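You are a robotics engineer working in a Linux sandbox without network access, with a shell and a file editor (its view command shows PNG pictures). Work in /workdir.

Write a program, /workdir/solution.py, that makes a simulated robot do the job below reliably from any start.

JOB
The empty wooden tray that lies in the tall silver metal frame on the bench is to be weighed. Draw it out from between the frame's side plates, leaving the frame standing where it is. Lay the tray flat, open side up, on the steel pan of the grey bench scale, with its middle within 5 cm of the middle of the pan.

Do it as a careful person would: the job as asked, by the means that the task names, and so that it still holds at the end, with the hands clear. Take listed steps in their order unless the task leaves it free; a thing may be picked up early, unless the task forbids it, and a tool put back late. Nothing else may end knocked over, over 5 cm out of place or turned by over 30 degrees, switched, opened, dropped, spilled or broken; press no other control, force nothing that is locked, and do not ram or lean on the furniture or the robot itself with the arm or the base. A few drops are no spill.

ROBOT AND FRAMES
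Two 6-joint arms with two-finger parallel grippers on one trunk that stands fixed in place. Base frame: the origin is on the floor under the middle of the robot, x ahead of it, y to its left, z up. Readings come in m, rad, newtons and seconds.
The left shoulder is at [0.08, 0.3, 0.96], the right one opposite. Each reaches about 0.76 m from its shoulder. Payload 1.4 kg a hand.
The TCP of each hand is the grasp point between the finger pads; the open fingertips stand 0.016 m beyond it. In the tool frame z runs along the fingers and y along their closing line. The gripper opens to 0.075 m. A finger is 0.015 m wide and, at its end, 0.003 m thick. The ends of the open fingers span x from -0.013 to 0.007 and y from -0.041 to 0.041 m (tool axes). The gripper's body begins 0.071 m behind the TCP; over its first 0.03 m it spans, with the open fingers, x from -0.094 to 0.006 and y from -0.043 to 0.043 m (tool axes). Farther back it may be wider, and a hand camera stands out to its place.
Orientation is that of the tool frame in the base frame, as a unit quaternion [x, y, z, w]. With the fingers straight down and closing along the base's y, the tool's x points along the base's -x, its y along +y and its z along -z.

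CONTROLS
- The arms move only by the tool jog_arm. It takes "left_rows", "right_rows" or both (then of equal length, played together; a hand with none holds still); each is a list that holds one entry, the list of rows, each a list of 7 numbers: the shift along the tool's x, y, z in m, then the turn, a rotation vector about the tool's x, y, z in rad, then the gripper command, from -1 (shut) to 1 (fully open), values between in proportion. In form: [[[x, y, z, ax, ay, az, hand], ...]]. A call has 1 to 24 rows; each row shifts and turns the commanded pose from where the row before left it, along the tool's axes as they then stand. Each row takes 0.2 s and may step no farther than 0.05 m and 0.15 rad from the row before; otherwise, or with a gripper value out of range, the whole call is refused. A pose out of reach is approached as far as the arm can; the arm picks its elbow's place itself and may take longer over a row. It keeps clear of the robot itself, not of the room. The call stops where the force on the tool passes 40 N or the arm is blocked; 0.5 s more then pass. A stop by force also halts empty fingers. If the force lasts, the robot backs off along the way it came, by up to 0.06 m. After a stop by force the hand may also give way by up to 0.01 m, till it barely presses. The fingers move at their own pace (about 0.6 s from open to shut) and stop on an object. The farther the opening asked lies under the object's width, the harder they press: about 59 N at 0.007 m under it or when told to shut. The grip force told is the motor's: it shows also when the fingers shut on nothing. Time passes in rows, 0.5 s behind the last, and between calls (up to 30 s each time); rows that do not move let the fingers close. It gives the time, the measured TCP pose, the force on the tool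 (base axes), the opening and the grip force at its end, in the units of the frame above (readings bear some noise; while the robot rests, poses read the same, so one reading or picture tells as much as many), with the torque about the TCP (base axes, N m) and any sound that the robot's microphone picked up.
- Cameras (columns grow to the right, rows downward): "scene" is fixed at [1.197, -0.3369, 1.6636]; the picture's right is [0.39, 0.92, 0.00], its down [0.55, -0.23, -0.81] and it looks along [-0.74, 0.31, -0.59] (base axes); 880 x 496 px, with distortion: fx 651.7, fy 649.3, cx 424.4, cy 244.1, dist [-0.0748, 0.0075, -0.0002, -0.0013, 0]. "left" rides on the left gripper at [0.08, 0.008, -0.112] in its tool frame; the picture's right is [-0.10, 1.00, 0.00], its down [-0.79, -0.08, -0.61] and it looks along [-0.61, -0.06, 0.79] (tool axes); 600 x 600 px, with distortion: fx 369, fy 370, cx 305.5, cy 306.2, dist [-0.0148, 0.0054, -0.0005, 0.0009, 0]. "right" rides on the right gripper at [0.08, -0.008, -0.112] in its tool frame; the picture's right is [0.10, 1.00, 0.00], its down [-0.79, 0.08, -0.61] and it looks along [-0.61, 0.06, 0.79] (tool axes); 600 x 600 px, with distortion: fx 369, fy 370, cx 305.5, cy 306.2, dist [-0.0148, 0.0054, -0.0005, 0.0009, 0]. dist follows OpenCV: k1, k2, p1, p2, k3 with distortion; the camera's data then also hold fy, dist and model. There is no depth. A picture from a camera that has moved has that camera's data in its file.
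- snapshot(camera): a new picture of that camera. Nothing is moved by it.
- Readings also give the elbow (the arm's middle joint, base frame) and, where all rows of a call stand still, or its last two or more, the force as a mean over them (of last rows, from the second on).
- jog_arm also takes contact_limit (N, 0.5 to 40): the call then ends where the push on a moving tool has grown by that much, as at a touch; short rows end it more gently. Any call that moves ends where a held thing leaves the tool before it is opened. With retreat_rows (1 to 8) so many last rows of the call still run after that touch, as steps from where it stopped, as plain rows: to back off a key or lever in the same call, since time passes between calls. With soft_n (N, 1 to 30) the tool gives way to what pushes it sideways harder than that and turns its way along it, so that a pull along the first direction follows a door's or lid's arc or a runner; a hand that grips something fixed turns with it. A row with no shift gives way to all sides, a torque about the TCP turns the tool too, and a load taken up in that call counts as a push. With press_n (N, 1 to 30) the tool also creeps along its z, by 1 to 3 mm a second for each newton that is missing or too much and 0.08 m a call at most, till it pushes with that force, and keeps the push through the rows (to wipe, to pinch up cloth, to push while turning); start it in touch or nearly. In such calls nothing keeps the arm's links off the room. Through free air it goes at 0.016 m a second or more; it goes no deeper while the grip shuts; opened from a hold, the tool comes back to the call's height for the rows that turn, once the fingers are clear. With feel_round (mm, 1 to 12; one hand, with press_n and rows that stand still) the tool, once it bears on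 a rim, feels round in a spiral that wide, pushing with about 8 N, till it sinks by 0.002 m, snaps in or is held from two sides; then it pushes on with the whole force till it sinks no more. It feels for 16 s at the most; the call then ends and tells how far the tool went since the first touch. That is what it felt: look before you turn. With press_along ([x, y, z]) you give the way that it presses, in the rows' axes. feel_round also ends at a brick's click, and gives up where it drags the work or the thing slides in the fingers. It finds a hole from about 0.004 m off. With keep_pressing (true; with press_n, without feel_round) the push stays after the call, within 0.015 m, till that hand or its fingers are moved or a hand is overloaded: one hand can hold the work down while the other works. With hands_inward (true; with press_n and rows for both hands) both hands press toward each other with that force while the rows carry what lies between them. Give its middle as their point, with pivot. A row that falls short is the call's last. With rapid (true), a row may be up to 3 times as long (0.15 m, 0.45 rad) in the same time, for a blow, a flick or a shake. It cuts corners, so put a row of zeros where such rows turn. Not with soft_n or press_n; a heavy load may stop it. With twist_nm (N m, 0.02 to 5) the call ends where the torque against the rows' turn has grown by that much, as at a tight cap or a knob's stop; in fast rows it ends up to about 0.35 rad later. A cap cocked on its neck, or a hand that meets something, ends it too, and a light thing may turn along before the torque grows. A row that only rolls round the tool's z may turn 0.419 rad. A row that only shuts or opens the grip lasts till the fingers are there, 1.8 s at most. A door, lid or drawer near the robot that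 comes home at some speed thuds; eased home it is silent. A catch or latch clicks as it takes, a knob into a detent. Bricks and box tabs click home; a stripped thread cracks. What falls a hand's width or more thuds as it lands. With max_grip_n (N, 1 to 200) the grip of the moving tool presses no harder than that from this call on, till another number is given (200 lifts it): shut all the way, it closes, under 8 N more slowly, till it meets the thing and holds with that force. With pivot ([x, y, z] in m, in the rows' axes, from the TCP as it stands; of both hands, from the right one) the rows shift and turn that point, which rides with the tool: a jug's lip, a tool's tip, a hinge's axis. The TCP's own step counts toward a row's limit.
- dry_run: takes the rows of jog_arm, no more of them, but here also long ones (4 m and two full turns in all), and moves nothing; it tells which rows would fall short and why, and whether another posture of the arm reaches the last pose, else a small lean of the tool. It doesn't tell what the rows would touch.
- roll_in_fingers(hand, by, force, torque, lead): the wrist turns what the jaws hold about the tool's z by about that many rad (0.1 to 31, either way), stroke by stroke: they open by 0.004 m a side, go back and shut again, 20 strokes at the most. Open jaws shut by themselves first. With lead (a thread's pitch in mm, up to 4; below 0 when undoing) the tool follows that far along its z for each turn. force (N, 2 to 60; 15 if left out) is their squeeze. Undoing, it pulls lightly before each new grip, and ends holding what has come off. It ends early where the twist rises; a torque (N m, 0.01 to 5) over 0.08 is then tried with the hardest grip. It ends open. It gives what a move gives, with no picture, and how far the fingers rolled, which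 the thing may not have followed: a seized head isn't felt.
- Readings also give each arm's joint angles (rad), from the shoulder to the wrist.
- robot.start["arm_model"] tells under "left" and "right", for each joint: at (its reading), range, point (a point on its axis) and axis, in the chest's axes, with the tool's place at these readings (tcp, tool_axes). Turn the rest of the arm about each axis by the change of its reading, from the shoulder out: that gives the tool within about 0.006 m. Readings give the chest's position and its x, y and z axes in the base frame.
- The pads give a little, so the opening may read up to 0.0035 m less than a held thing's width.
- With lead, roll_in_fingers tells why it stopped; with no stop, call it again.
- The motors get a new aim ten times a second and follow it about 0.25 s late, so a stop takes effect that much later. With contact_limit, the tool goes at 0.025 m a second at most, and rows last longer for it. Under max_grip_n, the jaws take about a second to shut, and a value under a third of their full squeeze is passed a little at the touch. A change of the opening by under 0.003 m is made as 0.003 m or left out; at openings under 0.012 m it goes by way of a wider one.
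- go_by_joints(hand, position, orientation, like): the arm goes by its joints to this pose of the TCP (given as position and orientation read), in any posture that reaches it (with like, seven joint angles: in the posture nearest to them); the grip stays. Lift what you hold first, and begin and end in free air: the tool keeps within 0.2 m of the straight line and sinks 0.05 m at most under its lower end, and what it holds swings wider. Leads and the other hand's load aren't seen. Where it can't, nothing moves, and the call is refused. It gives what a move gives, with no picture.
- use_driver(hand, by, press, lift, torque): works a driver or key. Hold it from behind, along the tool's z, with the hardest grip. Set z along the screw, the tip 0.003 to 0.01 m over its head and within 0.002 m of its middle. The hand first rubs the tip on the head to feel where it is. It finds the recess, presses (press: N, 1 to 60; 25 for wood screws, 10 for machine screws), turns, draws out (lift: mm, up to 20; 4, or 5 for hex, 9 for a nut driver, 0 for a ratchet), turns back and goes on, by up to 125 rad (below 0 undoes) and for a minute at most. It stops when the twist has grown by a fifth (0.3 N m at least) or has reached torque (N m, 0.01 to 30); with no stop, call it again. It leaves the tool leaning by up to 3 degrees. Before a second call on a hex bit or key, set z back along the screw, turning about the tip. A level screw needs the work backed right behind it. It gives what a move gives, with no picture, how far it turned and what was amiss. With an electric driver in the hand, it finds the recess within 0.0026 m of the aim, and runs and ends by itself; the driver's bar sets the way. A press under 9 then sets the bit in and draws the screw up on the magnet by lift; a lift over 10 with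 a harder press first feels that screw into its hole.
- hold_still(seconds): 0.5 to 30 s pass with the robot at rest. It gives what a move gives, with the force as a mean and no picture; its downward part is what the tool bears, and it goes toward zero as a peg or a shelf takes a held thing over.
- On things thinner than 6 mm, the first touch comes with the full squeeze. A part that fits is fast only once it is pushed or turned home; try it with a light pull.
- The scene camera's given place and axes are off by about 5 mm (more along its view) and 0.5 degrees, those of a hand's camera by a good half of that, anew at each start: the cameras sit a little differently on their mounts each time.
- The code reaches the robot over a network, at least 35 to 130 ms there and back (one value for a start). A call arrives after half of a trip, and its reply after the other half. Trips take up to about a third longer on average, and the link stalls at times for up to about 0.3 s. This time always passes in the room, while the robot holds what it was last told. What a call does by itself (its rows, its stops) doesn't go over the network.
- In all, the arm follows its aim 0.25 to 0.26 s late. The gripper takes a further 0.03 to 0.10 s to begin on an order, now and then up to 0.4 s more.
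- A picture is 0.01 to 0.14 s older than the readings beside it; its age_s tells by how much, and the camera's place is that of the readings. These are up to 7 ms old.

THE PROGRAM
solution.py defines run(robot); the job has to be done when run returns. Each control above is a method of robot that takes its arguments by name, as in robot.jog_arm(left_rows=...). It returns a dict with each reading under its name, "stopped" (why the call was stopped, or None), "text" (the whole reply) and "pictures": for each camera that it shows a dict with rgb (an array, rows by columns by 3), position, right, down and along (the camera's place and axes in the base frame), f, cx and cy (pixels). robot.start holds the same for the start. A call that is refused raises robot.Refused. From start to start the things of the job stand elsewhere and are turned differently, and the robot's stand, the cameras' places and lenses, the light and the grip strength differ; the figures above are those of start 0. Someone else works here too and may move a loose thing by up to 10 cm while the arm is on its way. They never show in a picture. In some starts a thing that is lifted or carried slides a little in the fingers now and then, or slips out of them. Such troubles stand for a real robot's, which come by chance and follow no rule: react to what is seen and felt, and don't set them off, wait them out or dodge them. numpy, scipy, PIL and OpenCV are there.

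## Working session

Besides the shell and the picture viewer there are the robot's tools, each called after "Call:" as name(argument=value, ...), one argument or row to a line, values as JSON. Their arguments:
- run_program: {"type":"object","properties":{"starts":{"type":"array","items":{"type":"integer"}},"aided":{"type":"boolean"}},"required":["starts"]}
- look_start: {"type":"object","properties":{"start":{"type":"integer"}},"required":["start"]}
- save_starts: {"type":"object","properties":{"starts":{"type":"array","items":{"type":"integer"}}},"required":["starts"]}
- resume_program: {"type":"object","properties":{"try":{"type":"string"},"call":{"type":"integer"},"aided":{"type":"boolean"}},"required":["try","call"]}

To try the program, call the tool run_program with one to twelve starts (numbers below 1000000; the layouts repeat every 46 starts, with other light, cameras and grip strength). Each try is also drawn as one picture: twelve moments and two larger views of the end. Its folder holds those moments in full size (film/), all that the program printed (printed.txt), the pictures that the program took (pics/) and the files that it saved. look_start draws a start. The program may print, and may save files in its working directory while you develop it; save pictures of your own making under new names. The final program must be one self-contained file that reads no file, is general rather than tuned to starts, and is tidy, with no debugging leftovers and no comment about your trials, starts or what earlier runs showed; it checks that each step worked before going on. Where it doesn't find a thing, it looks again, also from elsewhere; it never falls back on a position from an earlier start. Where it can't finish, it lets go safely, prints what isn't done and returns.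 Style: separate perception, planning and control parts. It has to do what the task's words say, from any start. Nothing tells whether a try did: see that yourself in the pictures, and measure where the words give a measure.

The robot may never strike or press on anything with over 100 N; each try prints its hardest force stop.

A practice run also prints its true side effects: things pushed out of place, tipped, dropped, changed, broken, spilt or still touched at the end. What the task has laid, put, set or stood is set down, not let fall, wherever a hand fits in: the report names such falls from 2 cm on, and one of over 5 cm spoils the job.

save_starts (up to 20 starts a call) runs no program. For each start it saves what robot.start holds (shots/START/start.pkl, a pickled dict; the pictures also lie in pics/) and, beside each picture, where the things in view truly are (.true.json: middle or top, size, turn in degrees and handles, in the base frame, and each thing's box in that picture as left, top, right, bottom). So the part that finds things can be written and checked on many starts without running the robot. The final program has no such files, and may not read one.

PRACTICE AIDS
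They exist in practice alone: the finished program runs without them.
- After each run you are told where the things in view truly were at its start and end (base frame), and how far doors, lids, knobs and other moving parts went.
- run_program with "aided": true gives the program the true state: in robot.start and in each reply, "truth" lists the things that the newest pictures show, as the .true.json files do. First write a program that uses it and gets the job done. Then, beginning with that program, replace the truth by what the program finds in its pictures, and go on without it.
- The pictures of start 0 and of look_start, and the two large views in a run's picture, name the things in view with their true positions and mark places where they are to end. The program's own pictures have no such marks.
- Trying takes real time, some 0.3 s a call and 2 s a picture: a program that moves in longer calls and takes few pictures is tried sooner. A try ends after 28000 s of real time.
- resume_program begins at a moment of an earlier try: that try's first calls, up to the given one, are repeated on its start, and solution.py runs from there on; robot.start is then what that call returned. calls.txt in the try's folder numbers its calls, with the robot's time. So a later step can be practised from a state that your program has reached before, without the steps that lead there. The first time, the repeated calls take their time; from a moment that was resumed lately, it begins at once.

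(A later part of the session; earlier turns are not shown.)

```bash
cd /workdir/dev; cat parts/c_plan.py
```

```text
# ======================================================================================
# Planning
# ======================================================================================

COMFORT = 0.04                 # a clearance beyond which nothing more is gained
JOINT_RESERVE = 0.03           # rad kept free of the joints' limits while a hand's bias is not known
HALF_OUT = 0.081               # reaching this deep into the frame, the tray still lies safely on the bench
WHOLLY_OUT = -0.018
FIRST_LIFT = 0.035
HOVER = 0.04                   # height over the pan at which carrying ends
POST_GAP = 0.008               # the tray's aim lies this far from the pan's middle, away from the post
PINCH_DEPTH = 0.019            # the fingertips reach this far under the rim
PITCHES = np.radians([25, 38, 49, 52, 55])
SHORTFALLS = (0.015, 0.04, 0.07, 0.1, 0.13, 0.16, 0.2, 0.25)
PAN_MARGIN = 0.04              # the tray's middle is never set down nearer to the pan's edge
WELL_CENTRED = 0.032           # a tray farther than this from the pan's middle is taken up again

BENCH = box((0.27, 1.5), (-1.5, 1.5), (0.6, BENCH_TOP))
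STAND = box((-0.15, 0.155), (-0.43, 0.43), (0.6, 0.855))
MAST = box((-0.09, -0.026), (-0.032, 0.032), (0.85, 1.8))

# Balls (x, y, z, radius) that cover the half-open hand with its camera, and the tray.
HAND_BALLS = np.array([(x, s * y, z, radius) for x, y, z, radius in (
    (0.0, 0.018, 0.008, 0.008), (-0.014, 0.02, -0.025, 0.017), (-0.083, 0.03, -0.058, 0.01),
    (0.0, 0.03, -0.062, 0.012), (-0.079, 0.03, -0.088, 0.015), (-0.009, 0.03, -0.088, 0.015),
    (-0.044, 0.012, -0.105, 0.04), (0.04, 0.006, -0.125, 0.014), (0.084, 0.009, -0.123, 0.022)) for s in (1, -1)])
TRAY_BALLS = np.array([(x, y, 0.0, TRAY_HALF[2]) for i, x in enumerate(np.linspace(-0.115, 0.115, 10))
                       for j, y in enumerate(np.linspace(-0.063, 0.063, 6)) if i in (0, 9) or j in (0, 5)])

# One hand's pose on the tray, with the costs of hovering over each spot and of setting the tray down there.
Hold = collections.namedtuple("Hold", "side grip over onto")
Route = collections.namedtuple("Route", "poses cost least")


def tools_at(stances):
    """Tool poses for rows of (x, y, z, heading, forward pitch), the closing line lying level."""
    stances = np.asarray(stances, float).reshape(-1, 5)
    tools = np.tile(np.eye(4), (len(stances), 1, 1))
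    tools[:, :3, :3] = Rotation.from_euler("ZY", stances[:, 3:] * (1, -1)).as_matrix() @ FINGERS_DOWN
    tools[:, :3, 3] = stances[:, :3]
    return tools


def stance_of(tool):
    heading = np.arctan2(-tool[0, 1], tool[1, 1])
    ahead = tool[0, 2] * np.cos(heading) + tool[1, 2] * np.sin(heading)
    return np.r_[tool[:3, 3], heading, np.arctan2(ahead, -tool[2, 2])]


def dot(first, second):
    return (first * second).sum(axis=-1)


def carried(places, balls):
    """Balls given in a thing's own axes, for each of its poses."""
    middles = balls[:, :3] @ places[:, :3, :3].transpose(0, 2, 1) + places[:, None, :3, 3]
    return np.concatenate([middles, np.broadcast_to(balls[:, 3:], middles.shape[:2] + (1,))], axis=2)


def gap_to_solids(balls, solids, place=np.eye(4)):
    middles = apply(inverse(place), balls[..., :3])
    return np.min([(solid.distance(middles) - balls[..., 3]).min(axis=1) for solid in solids], axis=0)


def gap_to_balls(balls, others):
    distances = np.linalg.norm(balls[:, :, None, :3] - others[:, None, :, :3], axis=3)
    return (distances - balls[:, :, None, 3] - others[:, None, :, 3]).min(axis=(1, 2))


def gap_to_rod(balls, one_end, other_end, radius):
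    one_end, span = (np.reshape(v, (-1, 1, 3)) for v in (one_end, other_end - one_end))
    offsets = balls[..., :3] - one_end
    part = np.clip(dot(offsets, span) / dot(span, span), 0, 1)
    return (np.linalg.norm(offsets - part[..., None] * span, axis=2) - balls[..., 3]).min(axis=1) - radius


class Arm:
    """Closed-form kinematics of a turret, three hinges in its upright plane and two wrist joints."""

    def __init__(self, start, side):
        model, moving = start["arm_model"][side], [0, 1, 3, 4, 5, 6]
        chest = pose(start["chest position"], np.array(start["chest axes"], float).T)
        points = apply(chest, model["point"])[moving]
        axes = np.array(model["axis"])[moving] @ chest[:3, :3].T
        tool = chest @ pose(model["tcp"], np.array(model["tool_axes"], float).T)
        wrist = points[5] + axes[5] * dot(axes[5], points[4] - points[5])
        self.turret = np.r_[points[0, :2], points[1, 2]]
        self.lengths = np.linalg.norm(np.diff([self.turret, *points[1:4], wrist], axis=0), axis=1)
        self.wrist = apply(inverse(tool), wrist)
        self.ranges = np.array(model["range"])[moving] - np.array(model["at"])[moving, None]
        self.bias = Bias()
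        self.first_angles, own_axes, _, _ = self._solve(tool[None])
        self.signs = np.sign(dot(own_axes[0], axes))
        self.rest = self._held_out(0.29, 0.11, np.radians(50), np.radians(25))
        self.lookout = self._held_out(0.24, 0.2, np.radians(-25), np.radians(35))

    def _held_out(self, ahead, up, outward, pitch):
        """The tool's pose before the turret when that is swung outward by an angle."""
        heading = np.sign(self.turret[1]) * outward
        return tools_at([*(self.turret + turn((0, 0, heading)) @ (ahead, 0, up)), heading, pitch])[0]

    def _solve(self, tools):
        """Angles and axes of the joints, (shoulder, elbow, knuckle, wrist), and the reach to spare."""
        tools = self.bias.read_poses(tools)
        offset, upper, fore, link = self.lengths
        fingers = tools[:, :3, 2]
        wrist = tools[:, :3, :3] @ self.wrist + tools[:, :3, 3]
        azimuth = np.arctan2(wrist[:, 1] - self.turret[1], wrist[:, 0] - self.turret[0])
        ahead = np.stack([np.cos(azimuth), np.sin(azimuth), 0 * azimuth], axis=1)
        up = np.broadcast_to([0, 0, 1.0], ahead.shape)
        across = np.cross(up, ahead)

        def lean(vectors):
            return np.arctan2(dot(vectors, ahead), vectors[:, 2])

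        def leaning(angles):
            return np.sin(angles)[:, None] * ahead + np.cos(angles)[:, None] * up

        shoulder = self.turret + offset * ahead
        knuckle = wrist - link * leaning(lean(fingers))
        span = np.linalg.norm(knuckle - shoulder, axis=1)
        first = lean(knuckle - shoulder) - np.arccos(np.clip(
            (upper ** 2 + span ** 2 - fore ** 2) / (2 * upper * span), -1, 1))
        elbow = shoulder + upper * leaning(first)
        second, third = lean(knuckle - elbow), lean(fingers)
        swing_axis = np.cross(leaning(third), across)
        angles = [azimuth, first, second - first, third - second, np.arcsin(np.clip(dot(fingers, across), -1, 1)),
                  np.arctan2(dot(tools[:, :3, 1], swing_axis), -dot(tools[:, :3, 0], swing_axis))]
        return (np.stack(angles, axis=1), np.stack([up, across, across, across, swing_axis, fingers], axis=1),
                (shoulder, elbow, knuckle, wrist), upper + fore - span)

    def posture(self, tools):
        """The joints' room (as metres), the reach to spare, the arm's four corners and its balls."""
        angles, axes, corners, reach = self._solve(tools)
        change = self.signs * ((angles - self.first_angles + np.pi) % (2 * np.pi) - np.pi)
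        play = np.minimum(change - self.ranges[:, 0], self.ranges[:, 1] - change).min(axis=1)
        play -= 0.0 if self.bias.known else JOINT_RESERVE
        _, elbow, knuckle, wrist = corners
        middles = [elbow, (2 * elbow + knuckle) / 3, (elbow + 2 * knuckle) / 3, knuckle,
                   wrist + 0.035 * axes[:, 4], wrist - 0.035 * axes[:, 4]]
        radii = np.broadcast_to(np.array([0.05, 0.035, 0.035, 0.045, 0.04, 0.04])[:, None], (len(tools), 6, 1))
        return 0.2 * play, reach, corners, np.concatenate([np.stack(middles, axis=1), radii], axis=2)

    def outline(self, tools):
        """Balls round the hand and the whole arm, with the margin that the robot keeps at its wrists."""
        _, _, (shoulder, elbow, _, _), arm = self.posture(tools)
        arm[:, 4:, 3] += 0.011
        upper = np.c_[(shoulder + elbow) / 2, np.full(len(tools), 0.05)]
        return np.concatenate([carried(tools, HAND_BALLS), arm, upper[:, None]], axis=1)

    def solids(self, tool):
        """The links as rough solids in the base frame, to tell what they hide from a camera."""
        corners = [corner[0] for corner in self._solve(tool[None])[2]] + [apply(tool, (-0.044, 0, -0.1))]
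        star = 0.05 * np.r_[np.eye(3), -np.eye(3)]
        return [Solid(np.r_[a + star, b + star]) for a, b in zip(corners, corners[1:])]


def crowding(room):
    """0 where all clearances are comfortable, 1 for each that is used up, far more beyond that."""
    return (np.maximum(1 - room / COMFORT, 0) ** 2 + 40 * np.maximum(-room / COMFORT, 0)).sum(axis=-1)


def price(room):
    """The crowding, or infinity where something would touch."""
    return np.where(room.min(axis=-1) > -0.003, crowding(room), np.inf)


def grip_choices():
    """Tool poses in the tray's frame that pinch a wall at its rim, the hand leaning along the wall."""
    stances = []
    for quarter, side, pitch in itertools.product(range(4), (1, -1), PITCHES):
        length, width = TRAY_HALF[:2] if quarter % 2 == 0 else TRAY_HALF[1::-1]
        rear = -length + max(0.021, TRAY_WALL + 0.016 * np.tan(pitch))
        height = TRAY_HALF[2] - PINCH_DEPTH + 0.016 * np.cos(pitch) + 0.007 * np.sin(pitch)
        for along in (rear, rear / 2, 0.0):
            point = turn((0, 0, quarter * np.pi / 2)) @ (along, side * (width - TRAY_WALL / 2), height)
            stances.append([*point, quarter * np.pi / 2, pitch])
    return tools_at(stances)


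def way_in(tray, grip):
    """Tool poses from which a hand looks at the tray: one that shows all of it, and one just over the grip."""
    *_, heading, pitch = stance_of(grip)
    forward, point = turn((0, 0, heading))[:, 0], grip[:3, 3]
    behind = np.abs(forward) @ TRAY_HALF + forward @ point
    far = [*(point - (0.06 + behind / 2) * forward + (0, 0, 0.08)), heading, min(pitch, 1.05 - 4.2 * behind)]
    near = [*(point - 0.012 * forward + (0, 0, 0.036)), heading, pitch]
    return tray @ tools_at([far, near])


def way_clear(tool):
    """Where an opened hand is off the tray's wall."""
    return shifted(tool, turn((0, 0, stance_of(tool)[3])) @ (-0.004, 0, 0.045))


def depth_in_frame(layout):
    """How far the tray reaches into the slot from the robot's side; below 0 if it lies before or beside it."""
    in_frame = inverse(layout.frame) @ layout.tray
    along = apply(in_frame, TRAY_BLOCK.corners)[:, 0]
    beside = abs(in_frame[1, 3]) > FRAME_HALF[1] or along.min() > FRAME_HALF[0]
    return -np.inf if beside else along.max() + FRAME_HALF[0]


def drawn(layout, depth):
    """The tray's pose when pulled toward the robot till it reaches no deeper than this into the frame."""
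    return shifted(layout.tray, -layout.frame[:3, 0] * max(0.0, depth_in_frame(layout) - depth))


def pickup_way(layout):
    """The tray's poses where each hand takes it, where it comes free, and where carrying begins."""
    out = drawn(layout, WHOLLY_OUT)
    return [layout.tray, drawn(layout, HALF_OUT), out, shifted(out, (0, 0, FIRST_LIFT))]


def off_centre(layout):
    """How far the tray's middle lies from the pan's; infinite if it isn't up there."""
    x, y, z = apply(inverse(layout.scale), layout.tray[:3, 3])
    return float(np.hypot(x, y)) if z > 0 else np.inf


def hovering(tray):
    """Where carrying ends, for a tray that is to be set down at this pose."""
    toward_robot = -tray[:2, 3] / np.linalg.norm(tray[:2, 3])
    return shifted(tray, (*0.02 * toward_robot, HOVER))


def subdivided(poses, parts):
    return np.array([blend(a, b, k / parts) for a, b in zip(poses, poses[1:]) for k in range(parts)] + [poses[-1]])


def alike(grips, others):
    return list(grips) == list(others) and all(gap_between(grips[side], others[side])[0] < 0.02 for side in grips)


class Spots:
    """Poses of the tray at the pan, on it or short of it, with their costs: best central, square and little turned."""

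    def __init__(self, layout, turrets):
        middle = np.array([-POST_GAP, 0.0])
        ways = apply(inverse(layout.scale), [*turrets, np.mean(turrets, axis=0)])[:, :2]
        aims = [middle] + [middle + short * way / np.linalg.norm(way) for way in ways for short in SHORTFALLS]
        xs, ys, yaws = np.array([(*aim, yaw) for aim in aims for yaw in np.radians(np.arange(-180, 180, 10))]).T
        self.places = layout.scale @ np.array([flat_pose(x, y, TRAY_HALF[2], yaw) for x, y, yaw in zip(xs, ys, yaws)])
        self.hovers = np.array([hovering(place) for place in self.places])
        self.central = np.hypot(xs, ys) < WELL_CENTRED - 0.005
        self.on_pan = (np.abs(np.c_[xs, ys]) < PAN_HALF - PAN_MARGIN).all(axis=1)
        turned = np.abs((yaws + yaw_of(layout.scale) - yaw_of(layout.tray) + np.pi) % (2 * np.pi) - np.pi)
        beside_frame = gap_to_solids(carried(self.places, TRAY_BALLS), [FRAME_BLOCK], layout.frame)
        self.costs = (price(beside_frame[:, None] - 0.02) + 0.3 * np.abs(np.sin(2 * yaws)) + 0.2 * np.abs(np.sin(yaws))
                      + 0.2 * turned + 20 * np.hypot(xs, ys) + 0.6 * ~self.central)

    def costs_for(self, holds):
        """One hand sets the tray down on the pan; two do so in its middle, or one leaves the rest to the other."""
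        if len(holds) == 1:
            return np.where(self.on_pan, self.costs + holds[0].over + holds[0].onto, np.inf)
        alone = self.costs_for([self.finisher(holds)]).min()
        return self.costs + sum(hold.over for hold in holds) + np.where(
            self.central, sum(hold.onto for hold in holds), alone)

    def finisher(self, holds):
        return min(holds, key=lambda hold: self.costs_for([hold]).min())


def best_route(start, goal, room_at, pitch_scatter):
    """A short and roomy way between two tool poses: its poses, its cost and its least clearance."""
    ends, random = np.array([stance_of(start), stance_of(goal)]), np.random.default_rng(0)
    weights = np.array([1, 1, 1, 0.15, 0.03 / pitch_scatter])
    scatter = np.array([0.09, 0.09, 0.05, 0.5, pitch_scatter])
    knots, steps = np.linspace(0, 1, 5), np.linspace(0, 1, 33)
    between = np.array([np.interp(steps, knots, unit) for unit in np.eye(5)]).T
    bends = np.sin(np.pi * np.outer(knots, [1, 2, 3])) / [1, 2, 3]

    def judged(routes):
        stances = between @ routes
        room = room_at(tools_at(stances)).reshape(len(routes), len(steps), -1)
        lengths = np.linalg.norm(np.diff(stances, axis=1) * weights, axis=2)
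        crowded = crowding(room)
        costs = (lengths * (1 + 2 * (crowded[:, 1:] + crowded[:, :-1]))).sum(axis=1)
        return costs + 0.05 * crowded[:, 1:-1].max(axis=1), room[:, 1:-1].min(axis=(1, 2))

    best = (ends[0] + np.outer(knots, ends[1] - ends[0]))[None]
    costs, least = judged(best)
    for size in np.geomspace(1.0, 0.08, 12) if least[0] < COMFORT else ():
        changes = bends @ random.normal(size=(60, 3, 5)) * scatter * size
        tried = best[random.integers(len(best), size=len(changes))] + changes
        best, costs, least = (np.concatenate(pair) for pair in zip((best, costs, least), (tried, *judged(tried))))
        best, costs, least = (values[np.argsort(costs)[:5]] for values in (best, costs, least))
    return Route(list(tools_at(best[0, 1:-1])) + [goal], float(costs[0]), float(least[0]))


class Planner:
    """Chooses hands, grips and routes by the room that they leave to the things and to the robot."""

    def __init__(self, start):
        self.arms = {side: Arm(start, side) for side in ("left", "right")}

    def arm_room(self, side, tools, layout, grip=None, free=True):
        """One arm's clearances, a row for each tool pose.

        With a grip the tray rides with the tool. Unless `free`, the hand is at the tray and the
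        tray is at what bears it, so those gaps don't count.
        """
        play, reach, (shoulder, elbow, _, _), arm = self.arms[side].posture(tools)
        hand = carried(tools, HAND_BALLS)
        tray = hand[:, :0] if grip is None else carried(tools @ inverse(grip), TRAY_BALLS)
        outer = np.concatenate([hand, tray, arm[:, 4:]], axis=1)
        loose = np.concatenate([hand, arm] + [tray] * free, axis=1)
        gaps = [play, 2 * (reach - 0.005), gap_to_rod(outer, shoulder, elbow, 0.047), gap_to_solids(outer, [MAST]),
                gap_to_solids(outer, [STAND]), gap_to_solids(loose[:, 2:], [BENCH])]
        for name, other in self.arms.items():
            top = 0.0 if name == side else 0.15
            gaps.append(gap_to_rod(outer, other.turret - (0, 0, 0.11), other.turret + (0, 0, top), 0.055))
        if layout.frame is not None:
            gaps.append(gap_to_solids(loose, [FRAME_BLOCK], layout.frame))
        if layout.scale is not None:
            gaps.append(gap_to_solids(loose, SCALE[:2], layout.scale))
            gaps.append(gap_to_solids(np.concatenate([loose, tray], axis=1), SCALE[2:], layout.scale))
        if layout.tray is not None and grip is None and free:
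            gaps.append(gap_to_solids(loose, [TRAY_BLOCK], layout.tray))
        return np.stack(gaps, axis=1)

    def apart(self, tools):
        """The gap between the two arms, for each side's tool poses."""
        return gap_to_balls(*(self.arms[side].outline(poses) for side, poses in tools.items()))

    def empty_route(self, side, tools, goal, layout):
        """The way of an empty hand, from where both tools are, while the other arm holds still."""
        def room_at(poses):
            both = {name: poses if name == side else tool[None] for name, tool in tools.items()}
            return np.column_stack([self.arm_room(side, poses, layout), self.apart(both)])

        return best_route(tools[side], goal, room_at, 0.25)

    def laden_room(self, grips, trays, layout, free=True):
        tools = {side: trays @ grip for side, grip in grips.items()}
        gaps = [self.arm_room(side, tools[side], layout, grip, free) for side, grip in grips.items()]
        return np.column_stack(gaps + [self.apart(tools)] if len(grips) == 2 else gaps)

    def laden_route(self, grips, idle, start, goal, layout):
        """The way of the held tray; `idle` has the tool's pose of an arm that holds still meanwhile."""
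        down = pose(rotation=FINGERS_DOWN)

        def room_at(poses):
            trays = poses @ down
            gaps = [self.laden_room(grips, trays, layout)]
            for side, tool in idle.items():
                moving = [self.arms[name].outline(trays @ grip) for name, grip in grips.items()]
                gaps.append(gap_to_balls(np.concatenate([carried(trays, TRAY_BALLS), *moving], axis=1),
                                         self.arms[side].outline(tool[None])))
            return np.column_stack(gaps)

        route = best_route(start @ down, goal @ down, room_at, 0.04)
        return route._replace(poses=[place @ down for place in route.poses])

    def pickup_cost(self, side, grip, way, layout):
        """The cost of taking the tray at the first pose of a way and going with it to the last."""
        if (way[0] @ grip)[2, 2] > -0.3:
            return np.inf
        room = np.r_[self.arm_room(side, way_in(way[0], grip), layout, free=False),
                     self.arm_room(side, way @ grip, layout, grip, free=False)]
        return price(room.min(axis=0))

    def spots(self, layout):
        return Spots(layout, [arm.turret for arm in self.arms.values()])

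    def hold(self, side, grip, spots, layout, leeway=0.0):
        over, onto = (price(self.arm_room(side, places @ grip, layout, grip, free=False) + leeway)
                      for places in (spots.hovers, spots.places))
        return Hold(side, grip, over, np.maximum(onto - np.minimum(over, 100), 0))

    def holds(self, way, spots, layout):
        """Each hold with which a hand can go this way with the tray, and the cost of that."""
        costs = [(self.pickup_cost(side, grip, way, layout), side, grip)
                 for side, grip in itertools.product(self.arms, grip_choices())]
        return [(cost, self.hold(side, grip, spots, layout)) for cost, side, grip in costs if np.isfinite(cost)]

    def best_spot(self, holds, spots):
        """The cost and the number of the best spot for these holds."""
        costs = spots.costs_for(holds)
        likely = np.argsort(costs)[:40]
        costs = costs[likely]
        if len(holds) == 2 and np.isfinite(costs[0]):
            costs += price(self.apart({hold.side: spots.hovers[likely] @ hold.grip for hold in holds})[:, None])
        return costs.min(), likely[costs.argmin()]

    def landing(self, grips, layout):
        """Where to bring the held tray, with the sides that let go before it is set down; None if there's no place."""
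        spots = self.spots(layout)
        for leeway in (0.0, 0.01):
            holds = [self.hold(side, grip, spots, layout, leeway) for side, grip in grips.items()]
            cost, best = self.best_spot(holds, spots)
            if np.isfinite(cost):
                helpers = [hold.side for hold in holds if hold is not spots.finisher(holds)]
                return spots.places[best], [] if spots.central[best] else helpers
        return None

    def refuges(self, grips, layout):
        """Places on the bench beside the frame where the held tray could be left, the roomiest first."""
        places = layout.frame @ np.array([flat_pose(x, y, TRAY_HALF[2], yaw) for x, y, yaw in itertools.product(
            (-0.1, -0.07), np.arange(-0.4, 0.41, 0.04), np.radians(np.arange(-180, 180, 15)))])
        balls = carried(places, TRAY_BALLS)
        beside = [gap_to_solids(balls, solids, where) - 0.015
                  for solids, where in (([FRAME_BLOCK], layout.frame), (SCALE, layout.scale))]
        costs = price(np.column_stack([self.laden_room(grips, places, layout, free=False), *beside]))
        return places[np.argsort(costs)[:np.isfinite(costs).sum()]]

    def one_handed(self, way, spots, layout):
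        return [(cost, [hold]) for cost, hold in self.holds(subdivided(way, 3), spots, layout)]

    def two_handed(self, way, spots, layout):
        """Pairs of holds of which the first draws the tray half out and the second then joins in."""
        shared, pairs = subdivided(way[1:], 3), []
        for (cost, first), (more, second) in itertools.product(self.holds(subdivided(way, 3), spots, layout),
                                                               self.holds(shared, spots, layout)):
            if first.side != second.side:
                gaps = self.apart({first.side: np.r_[shared[[0, 0]], shared] @ first.grip,
                                   second.side: np.r_[way_in(shared[0], second.grip), shared @ second.grip]})
                pairs.append((cost + more + price(gaps.min(keepdims=True)), [first, second]))
        return [(cost, holds) for cost, holds in pairs if np.isfinite(cost)]

    def choose(self, layout, shunned=()):
        """The best grips by side, in the order of taking the tray, or None; those like the shunned ones come last.

        On its way from the bench the tray may pass over the floor, so both hands carry it if they can.
        """
        way, spots = pickup_way(layout), self.spots(layout)
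        kinds = [self.two_handed, self.one_handed]
        for kind in kinds if np.isinf(off_centre(layout)) else kinds[::-1]:
            options = []
            for cost, holds in kind(way, spots, layout):
                grips = {hold.side: hold.grip for hold in holds}
                spot_cost, best = self.best_spot(holds, spots)
                lever = np.linalg.norm(np.mean([hold.grip[:2, 3] for hold in holds], axis=0))
                options.append((cost + spot_cost + 5 * lever + sum(alike(grips, old) for old in shunned), grips, best))
            tried, routed = [], []
            for cost, grips, best in sorted(options, key=lambda option: option[0]):
                if np.isinf(cost) or len(routed) == 3 or len(tried) == 8:
                    break
                if not any(alike(grips, old) for old in tried):
                    tried.append(grips)
                    idle = {side: arm.rest for side, arm in self.arms.items() if side not in grips}
                    route = self.laden_route(grips, idle, way[-1], spots.hovers[best], layout)
                    print("   option", round(cost, 2), round(route.cost, 2), round(route.least, 3), [(side, stance_of(grip).round(2)) for side, grip in grips.items()], apply(inverse(layout.scale), spots.places[best][:3, 3]).round(3), round(yaw_of(spots.places[best]), 2))  # DEBUG
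                    if route.least > -0.003:
                        routed.append((cost + route.cost, grips))
            if routed:
                return min(routed, key=lambda option: option[0])[1]
        return None
```

```bash
cd /workdir/dev; cat parts/d_ctrl.py parts/e_job.py
```

```text
# ======================================================================================
# Control
# ======================================================================================

BRISK, CAREFUL, SLOW = 0.03, 0.02, 0.01        # m for each row
SHUT, HALF_OPEN = -1.0, -0.1
MOST_ROWS = 24
STAR = 0.03 * np.r_[np.eye(3), -np.eye(3)]     # points round a tool; the wider, the more its turn is trusted


class Setback(Exception):
    """A step did not do what it was meant to do."""


class Drop(Setback):
    """The tray has left all fingers, at about this place."""

    def __init__(self, place):
        super().__init__("the tray slipped out of the fingers")
        self.place = place


class Drive:
    """Plays rows on one arm, or on both together, and keeps the newest readings."""

    def __init__(self, robot):
        self.robot, self.reading = robot, robot.start

    def play(self, rows):
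        for first in range(0, max(map(len, rows.values())), MOST_ROWS):
            try:
                self.reading = self.robot.jog_arm(**{f"{side}_rows": [own[first:first + MOST_ROWS]]
                                                     for side, own in rows.items()})
            except self.robot.Refused as refusal:
                raise Setback(f"a move was refused ({refusal})") from refusal
            if self.reading["stopped"]:
                raise Setback(f"a move {self.reading['stopped']}")


class Mover:
    """Something with a `pose` in the room that its `hands` move as one body."""

    def play(self, rows):
        self.drive.play(rows)

    def step_to(self, goal, pace):
        """One straight move by what lies between the present pose and the goal."""
        here = self.pose
        mounts = {hand: inverse(here) @ hand.pose for hand in self.hands}
        distance, angle = np.max([gap_between(here @ mount, goal @ mount) for mount in mounts.values()], axis=0)
        count = int(max(distance / pace, angle / (4 * pace))) + 1
        way = subdivided([here, goal], count)
        self.play({hand.side: hand.rows_through(way @ mount) for hand, mount in mounts.items()})

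    def move_to(self, goal, pace):
        """A straight move, and a second one for what the soft joints left undone."""
        self.step_to(goal, pace)
        distance, angle = gap_between(self.pose, goal)
        if distance > 0.003 or angle > 0.02:
            self.step_to(goal, pace)

    def set_fingers(self, value):
        for hand in self.hands:
            hand.fingers = value
        self.drive.play({hand.side: hand.rows_through([hand.pose] * 5) for hand in self.hands})


class Hand(Mover):
    """One tool, allowing for what its readings are off by."""

    def __init__(self, drive, side, bias):
        self.drive, self.side, self.bias, self.hands = drive, side, bias, [self]
        self.fingers = HALF_OPEN

    @property
    def read_pose(self):
        position, orientation = (self.drive.reading[f"{self.side}_{name}"] for name in ("position", "orientation"))
        return pose(position, Rotation.from_quat(orientation).as_matrix())

    @property
    def pose(self):
        """The best estimate of where the tool truly is."""
        return self.bias.true_pose(self.read_pose)

    @property
    def opening(self):
        return self.drive.reading[f"{self.side}_opening"]

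    def rows_through(self, tools):
        reads = self.bias.read_poses(tools)
        changes = [inverse(one) @ other for one, other in zip(reads, reads[1:])]
        return [[*map(float, np.r_[change[:3, 3], turn_vector(change[:3, :3])]), self.fingers] for change in changes]

    def pinch(self):
        """Shut the fingers; tells whether they hold something as thick as the tray's wall."""
        self.set_fingers(SHUT)
        return 0.001 < self.opening < TRAY_WALL + 0.002


class Load(Mover):
    """The tray while one hand or both hold it.

    It is moved as a level slab that lies as low as its lowest corner. `hang` is the tray's pose in
    that slab, `grips` are the tools' poses on the slab by side, and `lost` has the grip on the tray
    of a hand that slipped off while the other held on.
    """

    def __init__(self, drive, all_hands):
        self.drive, self.all_hands = drive, all_hands
        self.grips, self.lost, self.hang = {}, {}, np.eye(4)

    @property
    def hands(self):
        return [self.all_hands[side] for side in self.grips]

    @property
    def pose(self):
        """The slab's pose that suits all hands best."""
        own = np.concatenate([apply(grip, STAR) for grip in self.grips.values()])
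        now = np.concatenate([apply(hand.pose, STAR) for hand in self.hands])
        rotation = Rotation.align_vectors(now - now.mean(axis=0), own - own.mean(axis=0))[0].as_matrix()
        return pose(now.mean(axis=0) - rotation @ own.mean(axis=0), rotation)

    @property
    def tray(self):
        return self.pose @ self.hang

    @property
    def height(self):
        return np.mean([hand.pose[2, 3] for hand in self.hands])

    def add(self, hand, tray):
        """This hand has closed on the tray, which is at this pose."""
        self.hang, self.lost = self.hang if self.grips else np.eye(4), {}
        self.grips[hand.side] = self.hang @ inverse(tray) @ hand.pose

    def is_seen_at(self, tray):
        slab = levelled(tray, apply(tray, TRAY_BLOCK.corners)[:, 2].min() + TRAY_HALF[2])
        self.grips = {hand.side: inverse(slab) @ hand.pose for hand in self.hands}
        self.hang = inverse(slab) @ tray

    def check(self):
        """Raise a setback if fingers have closed on nothing."""
        empty = [hand.side for hand in self.hands if hand.opening < 0.001]
        if len(empty) == len(self.grips):
            place, self.grips, self.lost = self.tray, {}, {}
            raise Drop(place)
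        for side in empty:
            self.lost = {side: inverse(self.hang) @ self.grips.pop(side)}
            raise Setback(f"the {side} hand slipped off the tray")

    def play(self, rows):
        try:
            self.drive.play(rows)
        finally:
            self.check()

    def lower_until_borne(self, depth):
        """Go down in short steps till the hands no longer follow, then ease off again."""
        step, heights = 0.007, [self.height]
        while heights[0] - heights[-1] < depth:
            self.step_to(shifted(self.pose, (0, 0, -step)), step / 2)
            heights.append(self.height)
            if len(heights) > 3 and heights[-4] - heights[-1] < step:
                print("   borne", ((heights[0] - np.array(heights)) * 1e3).round(1))  # DEBUG
                pressed = step * (len(heights) - 1) - (heights[0] - heights[-1])
                self.step_to(shifted(self.pose, (0, 0, pressed - step / 2)), step)
                return
        raise Setback("nothing took the tray's weight")

    def release(self):
        self.set_fingers(HALF_OPEN)
        self.grips, self.lost = {}, {}


# ======================================================================================
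# The job
# ======================================================================================

ATTEMPTS = 10
TOLERANCE = 0.05               # of the tray's middle from the pan's, as the job has it
OFF_COURSE = 0.025             # an arm that ends a move this far from its aim was held up
LOWEST_TRAVEL = 0.98
GUIDED = 0.02                  # a tray that reaches this deep into the slot can be pushed back in

# How far the tray may be off its supposed pose: shifts in m, then turns in rad.
FAR_SPREAD = (0.012, 0.012, 0.012, 0.05, 0.05, 0.05)
NEAR_SPREAD = (0.004, 0.004, 0.0015, 0.02, 0.02, 0.02)     # camera's axes; from close by, depth hardly shows
HELD_SPREAD = (0.007, 0.007, 0.007, 0.04, 0.15, 0.04)      # tool's axes; a pinch gives about its closing line


class Job:
    """Look, take the tray, draw it out, carry it, lay it down, and look again till it lies right."""

    def __init__(self, robot):
        self.robot, drive = robot, Drive(robot)
        self.watch, self.planner = Watch(), Planner(robot.start)
        self.hands = {side: Hand(drive, side, arm.bias) for side, arm in self.planner.arms.items()}
        self.load = Load(drive, self.hands)
        self.failed_grips, self.laid = [], False

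    # ---- looking ----

    @property
    def layout(self):
        return self.watch.layout._replace(tray=self.load.tray) if self.load.grips else self.watch.layout

    def picture(self, hand=None):
        """A new picture from a hand's camera, or else from the scene camera."""
        if hand is None:
            return Picture(self.robot.snapshot(camera="scene")["pictures"]["scene"])
        data = self.robot.snapshot(camera=hand.side)["pictures"][hand.side]
        return Picture(data, hand.pose @ inverse(hand.read_pose))

    def own_parts(self):
        """The robot's hands and arms, as things that hide others."""
        return [part for side, hand in self.hands.items() for part in (
            (gripper_solids(hand.opening), hand.pose, 0.008), (self.planner.arms[side].solids(hand.pose), np.eye(4), 0))]

    def in_view(self):
        return self.own_parts() + ([([TRAY_BLOCK], self.load.tray, 0.008)] if self.load.grips else [])

    def survey(self):
        """Find all three things; what the scene camera doesn't show is looked for from each hand."""
        missing = self.watch.survey(self.picture(), self.in_view())
        for side, hand in self.hands.items():
            if missing:
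                self.travel(hand, self.planner.arms[side].lookout)
                picture = self.watch.righted(self.picture(hand), self.in_view(), missing)
                missing = self.watch.survey(picture, self.in_view(), missing)
                self.rest(hand)
        if missing:
            raise Setback(f"no camera shows the {' or the '.join(missing)}")

    def align(self, hand, spread):
        """Correct the hand's place by its camera's view of the tray; tells whether that showed."""
        frame, _, tray = self.layout
        attached = [(FRAME, frame, 0.002)] + [(gripper_solids(0.0), other.pose, 0.002) for other in self.load.hands]
        picture = self.picture(hand)
        seen = sight_tray(picture, tray, spread, pose(hand.pose[:3, 3], picture.pose[:3, :3]),
                          [(gripper_solids(hand.opening), hand.pose, 0.002)], attached)
        if seen is not None:
            hand.bias.learn(hand.read_pose, tray @ inverse(seen) @ hand.pose)
        return seen is not None

    def has_slid(self, picture):
        """Whether the held tray shows off its supposed pose, which is then put right."""
        tray = self.load.tray
        seen = sight_tray(picture, tray, HELD_SPREAD, self.load.hands[0].pose,
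                          self.own_parts() + self.watch.in_front_of("tray"))
        slid = seen is not None and np.linalg.norm(apply(seen - tray, TRAY_BLOCK.corners), axis=1).max() > MOVED
        if slid:
            self.load.is_seen_at(seen)
            print("   slid", self.load.hang[:3, 3].round(3), np.degrees(turn_vector(self.load.hang[:3, :3])).round(1))  # DEBUG
        return slid

    # ---- moving an empty hand ----

    @property
    def idle_hands(self):
        return [hand for side, hand in self.hands.items() if side not in self.load.grips]

    def travel(self, hand, goal):
        """Follow a planned route; where the arm is held up, plan anew from there."""
        distance, angle = gap_between(hand.pose, goal)
        if distance < OFF_COURSE and angle < 0.1:
            return
        for _ in range(3):
            tools = {side: other.pose for side, other in self.hands.items()}
            route = self.planner.empty_route(hand.side, tools, goal, self.layout)
            print("   route", round(route.least, 3))  # DEBUG
            for waypoint in route.poses:
                hand.step_to(waypoint, BRISK)
                if gap_between(hand.pose, waypoint)[0] > OFF_COURSE:
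                    break
            else:
                return
        raise Setback(f"the {hand.side} arm is held up on its way")

    def rest(self, hand):
        hand.bias.forget()
        if hand.pose[2, 3] < LOWEST_TRAVEL - 0.04:
            hand.step_to(shifted(hand.pose, (-0.01, 0, LOWEST_TRAVEL - hand.pose[2, 3])), BRISK)
        self.travel(hand, self.planner.arms[hand.side].rest)

    def leave(self, hand):
        """Open one hand and, if it is at the tray, lift it off the wall."""
        self.load.grips.pop(hand.side, None)
        if hand.fingers == SHUT:
            hand.set_fingers(HALF_OPEN)
        tray = self.layout.tray
        if tray is not None and TRAY_BLOCK.distance(apply(inverse(tray), hand.pose[:3, 3])) < 0.018:
            hand.move_to(way_clear(hand.pose), SLOW)

    def withdraw(self):
        """Take the hands that hold nothing off the tray and back to their rest."""
        for hand in self.idle_hands:
            self.leave(hand)
        for hand in self.idle_hands:
            self.rest(hand)

    # ---- taking hold ----

    def take(self, hand, grip):
        """Bring the fingers over the wall by sight and pinch it."""
        tray = self.layout.tray
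        grasp = tray @ grip
        far, near = way_in(tray, grip)
        self.travel(hand, far)
        if not self.load.grips:
            picture = self.picture()
            for name in Layout._fields:
                if self.watch.has_moved(name, picture, self.in_view()):
                    raise Setback(f"the {name} has been moved")
        if not self.align(hand, FAR_SPREAD):
            raise Setback("the hand's camera does not show the tray where it was expected")
        hand.move_to(near, CAREFUL)
        if not self.align(hand, NEAR_SPREAD):
            raise Setback("the tray is no longer in front of the fingers")
        for _ in range(3):
            hand.move_to(grasp, SLOW)
            self.align(hand, NEAR_SPREAD)
            distance, angle = gap_between(hand.pose, grasp)
            if distance < 0.0045 and angle < 0.03:
                break
        if not hand.pinch():
            raise Setback("the fingers did not close on the tray's wall alone")
        self.load.add(hand, tray)

    def pick_up(self):
        """Take the tray with one hand and, if both are to carry it, draw it far enough for the other."""
        grips = self.planner.choose(self.layout, self.failed_grips)
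        if grips is None:
            raise Setback("neither hand can take the tray and bring it to the pan")
        print("   plan", [(side, stance_of(grip).round(3)) for side, grip in grips.items()])  # DEBUG
        self.failed_grips.append(grips)
        for side, grip in grips.items():
            if self.load.grips:
                self.draw(HALF_OUT)
                self.watch.places["tray"] = drawn(self.watch.layout, HALF_OUT)
            self.take(self.hands[side], grip)

    def regrip(self):
        """Take hold again with the hand that slipped off; if the other can finish alone, one try is enough."""
        (side, grip), = self.load.lost.items()
        if self.planner.landing(self.load.grips, self.layout) is not None:
            self.load.lost = {}
        hand = self.hands[side]
        self.leave(hand)
        self.has_slid(self.picture())
        self.travel(hand, way_in(self.load.tray, grip)[0])
        self.has_slid(self.picture(hand))
        self.take(hand, grip)

    # ---- moving the tray ----

    def slide_to(self, goal):
        self.load.move_to(shifted(goal, (0, 0, 0.003)), SLOW)
        if gap_between(self.load.pose, goal)[0] > 0.013:
            raise Setback("the tray sticks in the slot")

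    def draw(self, depth):
        """Pull the tray along the slot till it reaches no deeper than this, making sure that the frame stays."""
        start, goal = self.load.pose, drawn(self.watch.layout, depth)
        length = depth_in_frame(self.layout) - depth
        if length > 0.005:
            for pulled in np.linspace(min(0.03, length), length, int(length / 0.06) + 2):
                self.load.step_to(blend(start, shifted(goal, (0, 0, 0.003)), pulled / length), SLOW)
                if self.watch.has_moved("frame", self.picture(), self.in_view()):
                    raise Setback("the frame came along with the tray")
            self.slide_to(goal)

    def lift(self):
        """Raise the tray off what it lay on, unless it is up already."""
        height = self.watch.layout.tray[2, 3] + FIRST_LIFT
        if self.load.pose[2, 3] < height - 0.01:
            self.load.move_to(levelled(self.load.pose, height), SLOW)

    def carry_to(self, place):
        """Bring the tray over a place, looking on the way; tells whether it got there with nothing having shifted."""
        looked_at, idle = self.load.pose, {hand.side: hand.pose for hand in self.idle_hands}
        route = self.planner.laden_route(self.load.grips, idle, looked_at, hovering(place), self.layout)
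        print("   landing", place[:3, 3].round(3), round(yaw_of(place), 2), round(route.least, 3))  # DEBUG
        for waypoint in route.poses:
            self.load.step_to(waypoint, CAREFUL)
            print("   load", self.load.tray[:3, 3].round(3), np.degrees(turn_vector(self.load.tray[:3, :3])).round(1), "aim", waypoint[:3, 3].round(3))  # DEBUG
            reached = self.load.pose
            if gap_between(reached, waypoint)[0] > 2 * OFF_COURSE:
                return False
            if gap_between(reached, looked_at)[0] > 0.06 or waypoint is route.poses[-1]:
                picture, looked_at = self.picture(), reached
                if self.has_slid(picture):
                    self.load.step_to(levelled(self.load.pose, max(self.load.pose[2, 3], reached[2, 3])), SLOW)
                    return False
                if self.watch.has_moved("scale", picture, self.in_view()):
                    return False
        return True

    def set_down(self, place):
        """From just over a place, lower the tray till it is borne, and only then let go."""
        self.load.lower_until_borne(self.load.height - place[2, 3] + 0.02)
        self.watch.places["tray"] = self.load.tray
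        self.load.release()
        self.withdraw()

    def lay(self, place):
        """From hovering over a place to lying on it."""
        self.load.step_to(hovering(place), SLOW)
        self.load.step_to(shifted(place, (0, 0, 0.018)), SLOW)
        self.set_down(place)

    def deliver(self):
        """From wherever it is held, bring the tray onto the pan, wherever that is by then."""
        self.draw(WHOLLY_OUT)
        self.lift()
        for _ in range(8):
            landing = self.planner.landing(self.load.grips, self.layout)
            if landing is None:
                raise Setback("the pan is out of reach")
            place, leaving = landing
            if not self.carry_to(place):
                continue
            if not leaving:
                self.lay(place)
                self.failed_grips, self.laid = [], True
                return
            self.leave(self.hands[leaving[0]])
        raise Setback("the tray does not get over the pan")

    def put_back(self):
        """If the held tray is still in the slot, push it back to where it lay last and let go."""
        if self.load.grips and depth_in_frame(self.layout) > GUIDED:
            self.slide_to(self.watch.layout.tray)
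            self.set_down(self.watch.layout.tray)

    def set_aside(self):
        """Leave the held tray on a bare part of the bench."""
        self.draw(WHOLLY_OUT)
        self.lift()
        picture = self.picture()
        bare = [place for place in self.planner.refuges(self.load.grips, self.layout)
                if wood_cover(picture, place, self.in_view(), border=0.02) < 0.02]
        if not bare or not any(self.carry_to(bare[0]) for _ in range(3)):
            raise Setback("there is no safe place to leave the tray, so it is still held")
        self.lay(bare[0])

    # ---- the whole ----

    def attempt(self):
        """Carry on from whatever state the last attempt left; tells whether nothing remains to be done."""
        if self.load.lost:
            self.regrip()
        else:
            self.withdraw()
            self.put_back()
        if not self.load.grips:
            self.survey()
            print("   tray from pan", apply(inverse(self.layout.scale), self.layout.tray[:3, 3]).round(3))  # DEBUG
            if self.laid and off_centre(self.layout) < WELL_CENTRED:
                return True
            self.pick_up()
        self.deliver()
        return False

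    def wind_up(self):
        """Let go safely and take a last look; gives what is amiss, or None."""
        try:
            self.withdraw()
            self.put_back()
            if self.load.grips:
                self.set_aside()
            self.survey()
        except Setback as setback:
            return f"the tray is not known to lie on the pan ({setback})"
        return None if off_centre(self.layout) < TOLERANCE else "the tray does not lie on the middle of the pan"

    def do(self):
        """Gives None when the tray lies on the pan, else what is amiss."""
        self.watch.survey(Picture(self.robot.start["pictures"]["scene"]), self.in_view())
        setbacks = collections.Counter()
        for _ in range(ATTEMPTS):
            try:
                if self.attempt():
                    return None
            except Setback as setback:
                print(f"Setback: {setback}.")
                if isinstance(setback, Drop):
                    self.watch.places["tray"], self.laid = setback.place, False
                setbacks[str(setback)] += 1
                if setbacks[str(setback)] > 3:
                    break
        return self.wind_up()


def run(robot):
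    amiss = Job(robot).do()
    print("Done: the tray lies on the pan." if amiss is None else f"Not done: {amiss}.")
```

```bash
cd /workdir/dev; cat fault.py dbg.py
```

```text
FAULT = {}


import builtins as _b
np.set_printoptions(precision=4, suppress=True, linewidth=200)
_log = open('dbg.txt', 'w')
def print(*a):
    t = ' '.join(' '.join(map(str, a)).replace('array', '').split())
    _log.write(t + '\n'); _log.flush()
    if not (isinstance(a[0], str) and a[0][:1] in ' #'): _b.print(t)
class _Spy:
    def __init__(s, r): s.r = r; s.start = r.start; s.Refused = r.Refused; s.n = 0
    def jog_arm(s, **k):
        r = s.r.jog_arm(**k); s.n += 1; out = []
        for h in ('left', 'right'):
            if h + '_rows' in k:
                t = pose(r[h + '_position'], Rotation.from_quat(r[h + '_orientation']).as_matrix())
                out += [f"{h[0]}{len(k[h + '_rows'][0])}", stance_of(t).round(3), 'F', np.round(r[h + '_force']).astype(int), 'o', r[h + '_opening'], round(r[h + '_gripper_force'])]
        print(f"#{s.n} t={r['time']}", *out, r['stopped'] or '', [l for l in r['text'].split('\n') if 'sound' in l or 'heard' in l or 'short' in l or 'clear of' in l] or '')
        return r
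    def snapshot(s, **k):
        r = s.r.snapshot(**k); s.n += 1
        print(f"#{s.n} snap", k['camera'], *[f"{t['name'].split()[-1]} {t.get('centre', t.get('top'))} {t['yaw']} {t.get('tilt')}" for t in r.get('truth', []) if t['name'] in ('empty wooden tray',)])
        return r
    def __getattr__(s, n): return getattr(s.r, n)
_run = run
def run(robot):
    for t in robot.start.get('truth', []):
        if t['name'] == 'empty wooden tray':
            for k, f in globals().get('FAULTS', {}).items():
                if np.allclose(k, t['centre'][:2], atol=0.0012): FAULT.update(f)
    _run(_Spy(robot))

# ---- fault injection for practice
_check = Load.play
def _play(self, rows):
    _check(self, rows)
    f = FAULT.get('slip')
    if f and f['when'](self):
        del FAULT['slip']; side = f.get('side'); R = self.drive.robot
        print('INJECT', side, f.get('droop'))
        if side:
            hand = self.all_hands[side]; hand.set_fingers(HALF_OPEN); hand.step_to(shifted(hand.pose, (0, 0, 0.024)), SLOW); hand.set_fingers(SHUT)
        if f.get('droop'):
            for other in self.grips:
                if other != side:
                    R.jog_arm(**{other + '_rows': [[[0, 0, 0, 0, 0, 0, -1]] * f['droop'][1]]}, max_grip_n=f['droop'][0])
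                    self.drive.reading = R.jog_arm(**{other + '_rows': [[[0, 0, 0, 0, 0, 0, -1]] * 3]}, max_grip_n=200)
        self.check()
Load.play = _play
_find = Watch._find
def _blind(self, name, picture, others, widely):
    if name in FAULT.get('blind', ()) and picture.width > 700: return None
    return _find(self, name, picture, others, widely)
Watch._find = _blind
```

```bash
cd /workdir/runs; for r in 026_*; do echo "== $r: calls $(grep -c '^#' $r/dbg.txt) slid $(grep -c '^slid' $r/dbg.txt) reach $(grep -c 'out of reach' $r/dbg.txt) plans $(grep -c '^plan' $r/dbg.txt)"; grep '^tray from pan\|^Setback\|^borne\|^slid' $r/dbg.txt | cut -c1-150; done
```

```text
== 026_start47: calls 83 slid 0 reach 2 plans 1
tray from pan [-0.063 -0.328 -0.088]
borne [ 0. 6. 13. 15.4 15.7 16.2]
tray from pan [-0.024 -0.018 0.013]
== 026_start48: calls 86 slid 0 reach 0 plans 1
tray from pan [-0.049 -0.334 -0.088]
borne [ 0. 10.7 16.5 25.9 29.4 28.7 29.3]
tray from pan [-0.013 0.016 0.013]
== 026_start49: calls 88 slid 0 reach 0 plans 1
tray from pan [-0.067 -0.323 -0.088]
borne [ 0. 3.7 9. 13.3 16.4 17.6 18.1]
tray from pan [0.002 0. 0.013]
== 026_start50: calls 89 slid 0 reach 0 plans 1
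tray from pan [-0.065 -0.315 -0.088]
borne [ 0. 8.2 16.2 19.8 23.7 26.3 29.3 29.8]
tray from pan [ 0.02 -0.009 0.013]
== 026_start51: calls 66 slid 2 reach 0 plans 1
tray from pan [-0.061 -0.326 -0.088]
slid [0. 0. 0.033] [ 2.5 -13.8 0.3]
slid [0. 0. 0.004] [ 2.5 -0.2 0. ]
borne [ 0. 7.9 15.5 22.2 26.8 28. 28.1]
tray from pan [0.009 0.009 0.013]
== 026_start52: calls 86 slid 0 reach 0 plans 1
tray from pan [-0.059 -0.335 -0.088]
borne [ 0. 7.6 13.8 18.2 20.1 20.6]
tray from pan [-0.005 0.004 0.013]
== 026_start59: calls 94 slid 2 reach 2 plans 1
tray from pan [-0.063 -0.328 -0.088]
slid [0. 0. 0.022] [ -0.8 -10. -0.1]
slid [0. 0. 0.006] [ 1.4 -1.9 0. ]
borne [ 0. 7.3 13.9 17. 20.3 21.2 22. ]
tray from pan [-0.001 0.001 0.013]
== 026_start61: calls 104 slid 1 reach 3 plans 1
tray from pan [-0.067 -0.329 -0.088]
slid [0. 0. 0.012] [ 3.6 3.2 -0.1]
borne [ 0. 5.4 8.1 13.2 20.8 28.5 30.4 30.6 31.3]
tray from pan [-0.016 0. 0.013]
== 026_start71: calls 85 slid 0 reach 0 plans 1
tray from pan [-0.053 -0.332 -0.088]
borne [ 0. 7.8 12.2 14.7 20.3 23.3 24.2 24.5]
tray from pan [-0.008 -0.01 0.013]
== 026_start76: calls 57 slid 0 reach 0 plans 1
tray from pan [-0.059 -0.329 -0.088]
borne [ 0. 7.1 14.9 15.9 16.9 17.4]
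tray from pan [-0.006 -0.001 0.013]
```

```bash
cd /workdir/runs; grep -h 'out of reach\|short\|clear of\|sound\|heard' 026_*/dbg.txt | cut -c1-260 | head -30; grep -h '^sight' 026_*/dbg.txt | awk '{print $2, $3}' | sort -n | head -20
```

```text
#71 t=170.6 l5 [ 0.538 0.085 1.044 -1.246 0.78 ] F [ 1 -1 0] o 0.0336 0 ["left hand out of reach, approached as far as the arm can: row 5 (row 5: the arm can't take that pose from this posture; short by 0.006 m and 0.0 rad)"]
#72 t=171.5 l1 [ 0.54 0.085 1.057 -1.246 0.801] F [-5 1 -1] o 0.0336 0 ["left hand out of reach, approached as far as the arm can: row 1 (row 1: the arm can't take that pose from this posture; short by 0.007 m and 0.0 rad)"]
#66 t=164.5 r5 [0.363 0.195 1.082 1.538 0.945] F [-3 -3 0] o 0.0336 0 ["right hand out of reach, approached as far as the arm can: row 3 (row 3: the arm can't take that pose from this posture; short by 0.004 m and 0.0 rad)"]
#67 t=165.3 r2 [0.362 0.193 1.081 1.536 0.935] F [-2 -3 0] o 0.0336 0 ["right hand out of reach, approached as far as the arm can: row 1 (row 1: the arm can't take that pose from this posture; short by 0.008 m and 0.017 rad)"]
#68 t=156.6 l3 [0.574 0.182 1.082 0.217 0.71 ] F [-7 4 -4] o 0.0035 54 r3 [0.55 0.041 1.07 0.191 0.993] F [-10 -7 -6] o 0.003 54 ["left hand out of reach, approached as far as the arm can: row 3 (row 3: the arm can't take that pose from this posture; short by 
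#75 t=169.4 l5 [0.547 0.211 1.11 0.217 0.703] F [-1 1 0] o 0.0335 0 ['left hand out of reach, approached as far as the arm can: row 4 (row 4: joint 4 at its end (1 is at the shoulder); short by 0.007 m and 0.0 rad)']
#76 t=170.2 l2 [0.546 0.21 1.107 0.217 0.693] F [ 2 0 -2] o 0.0335 0 ['left hand out of reach, approached as far as the arm can: row 1 (row 1: joint 4 at its end (1 is at the shoulder); short by 0.008 m and 0.0 rad)']
0.52 11
0.57 83
0.62 106
0.62 59
0.67 104
0.67 126
0.69 120
0.69 123
0.69 85
0.7 140
0.71 114
0.71 126
0.71 161
0.71 165
0.72 133
0.72 146
0.72 73
0.74 180
0.74 51
0.75 173
```

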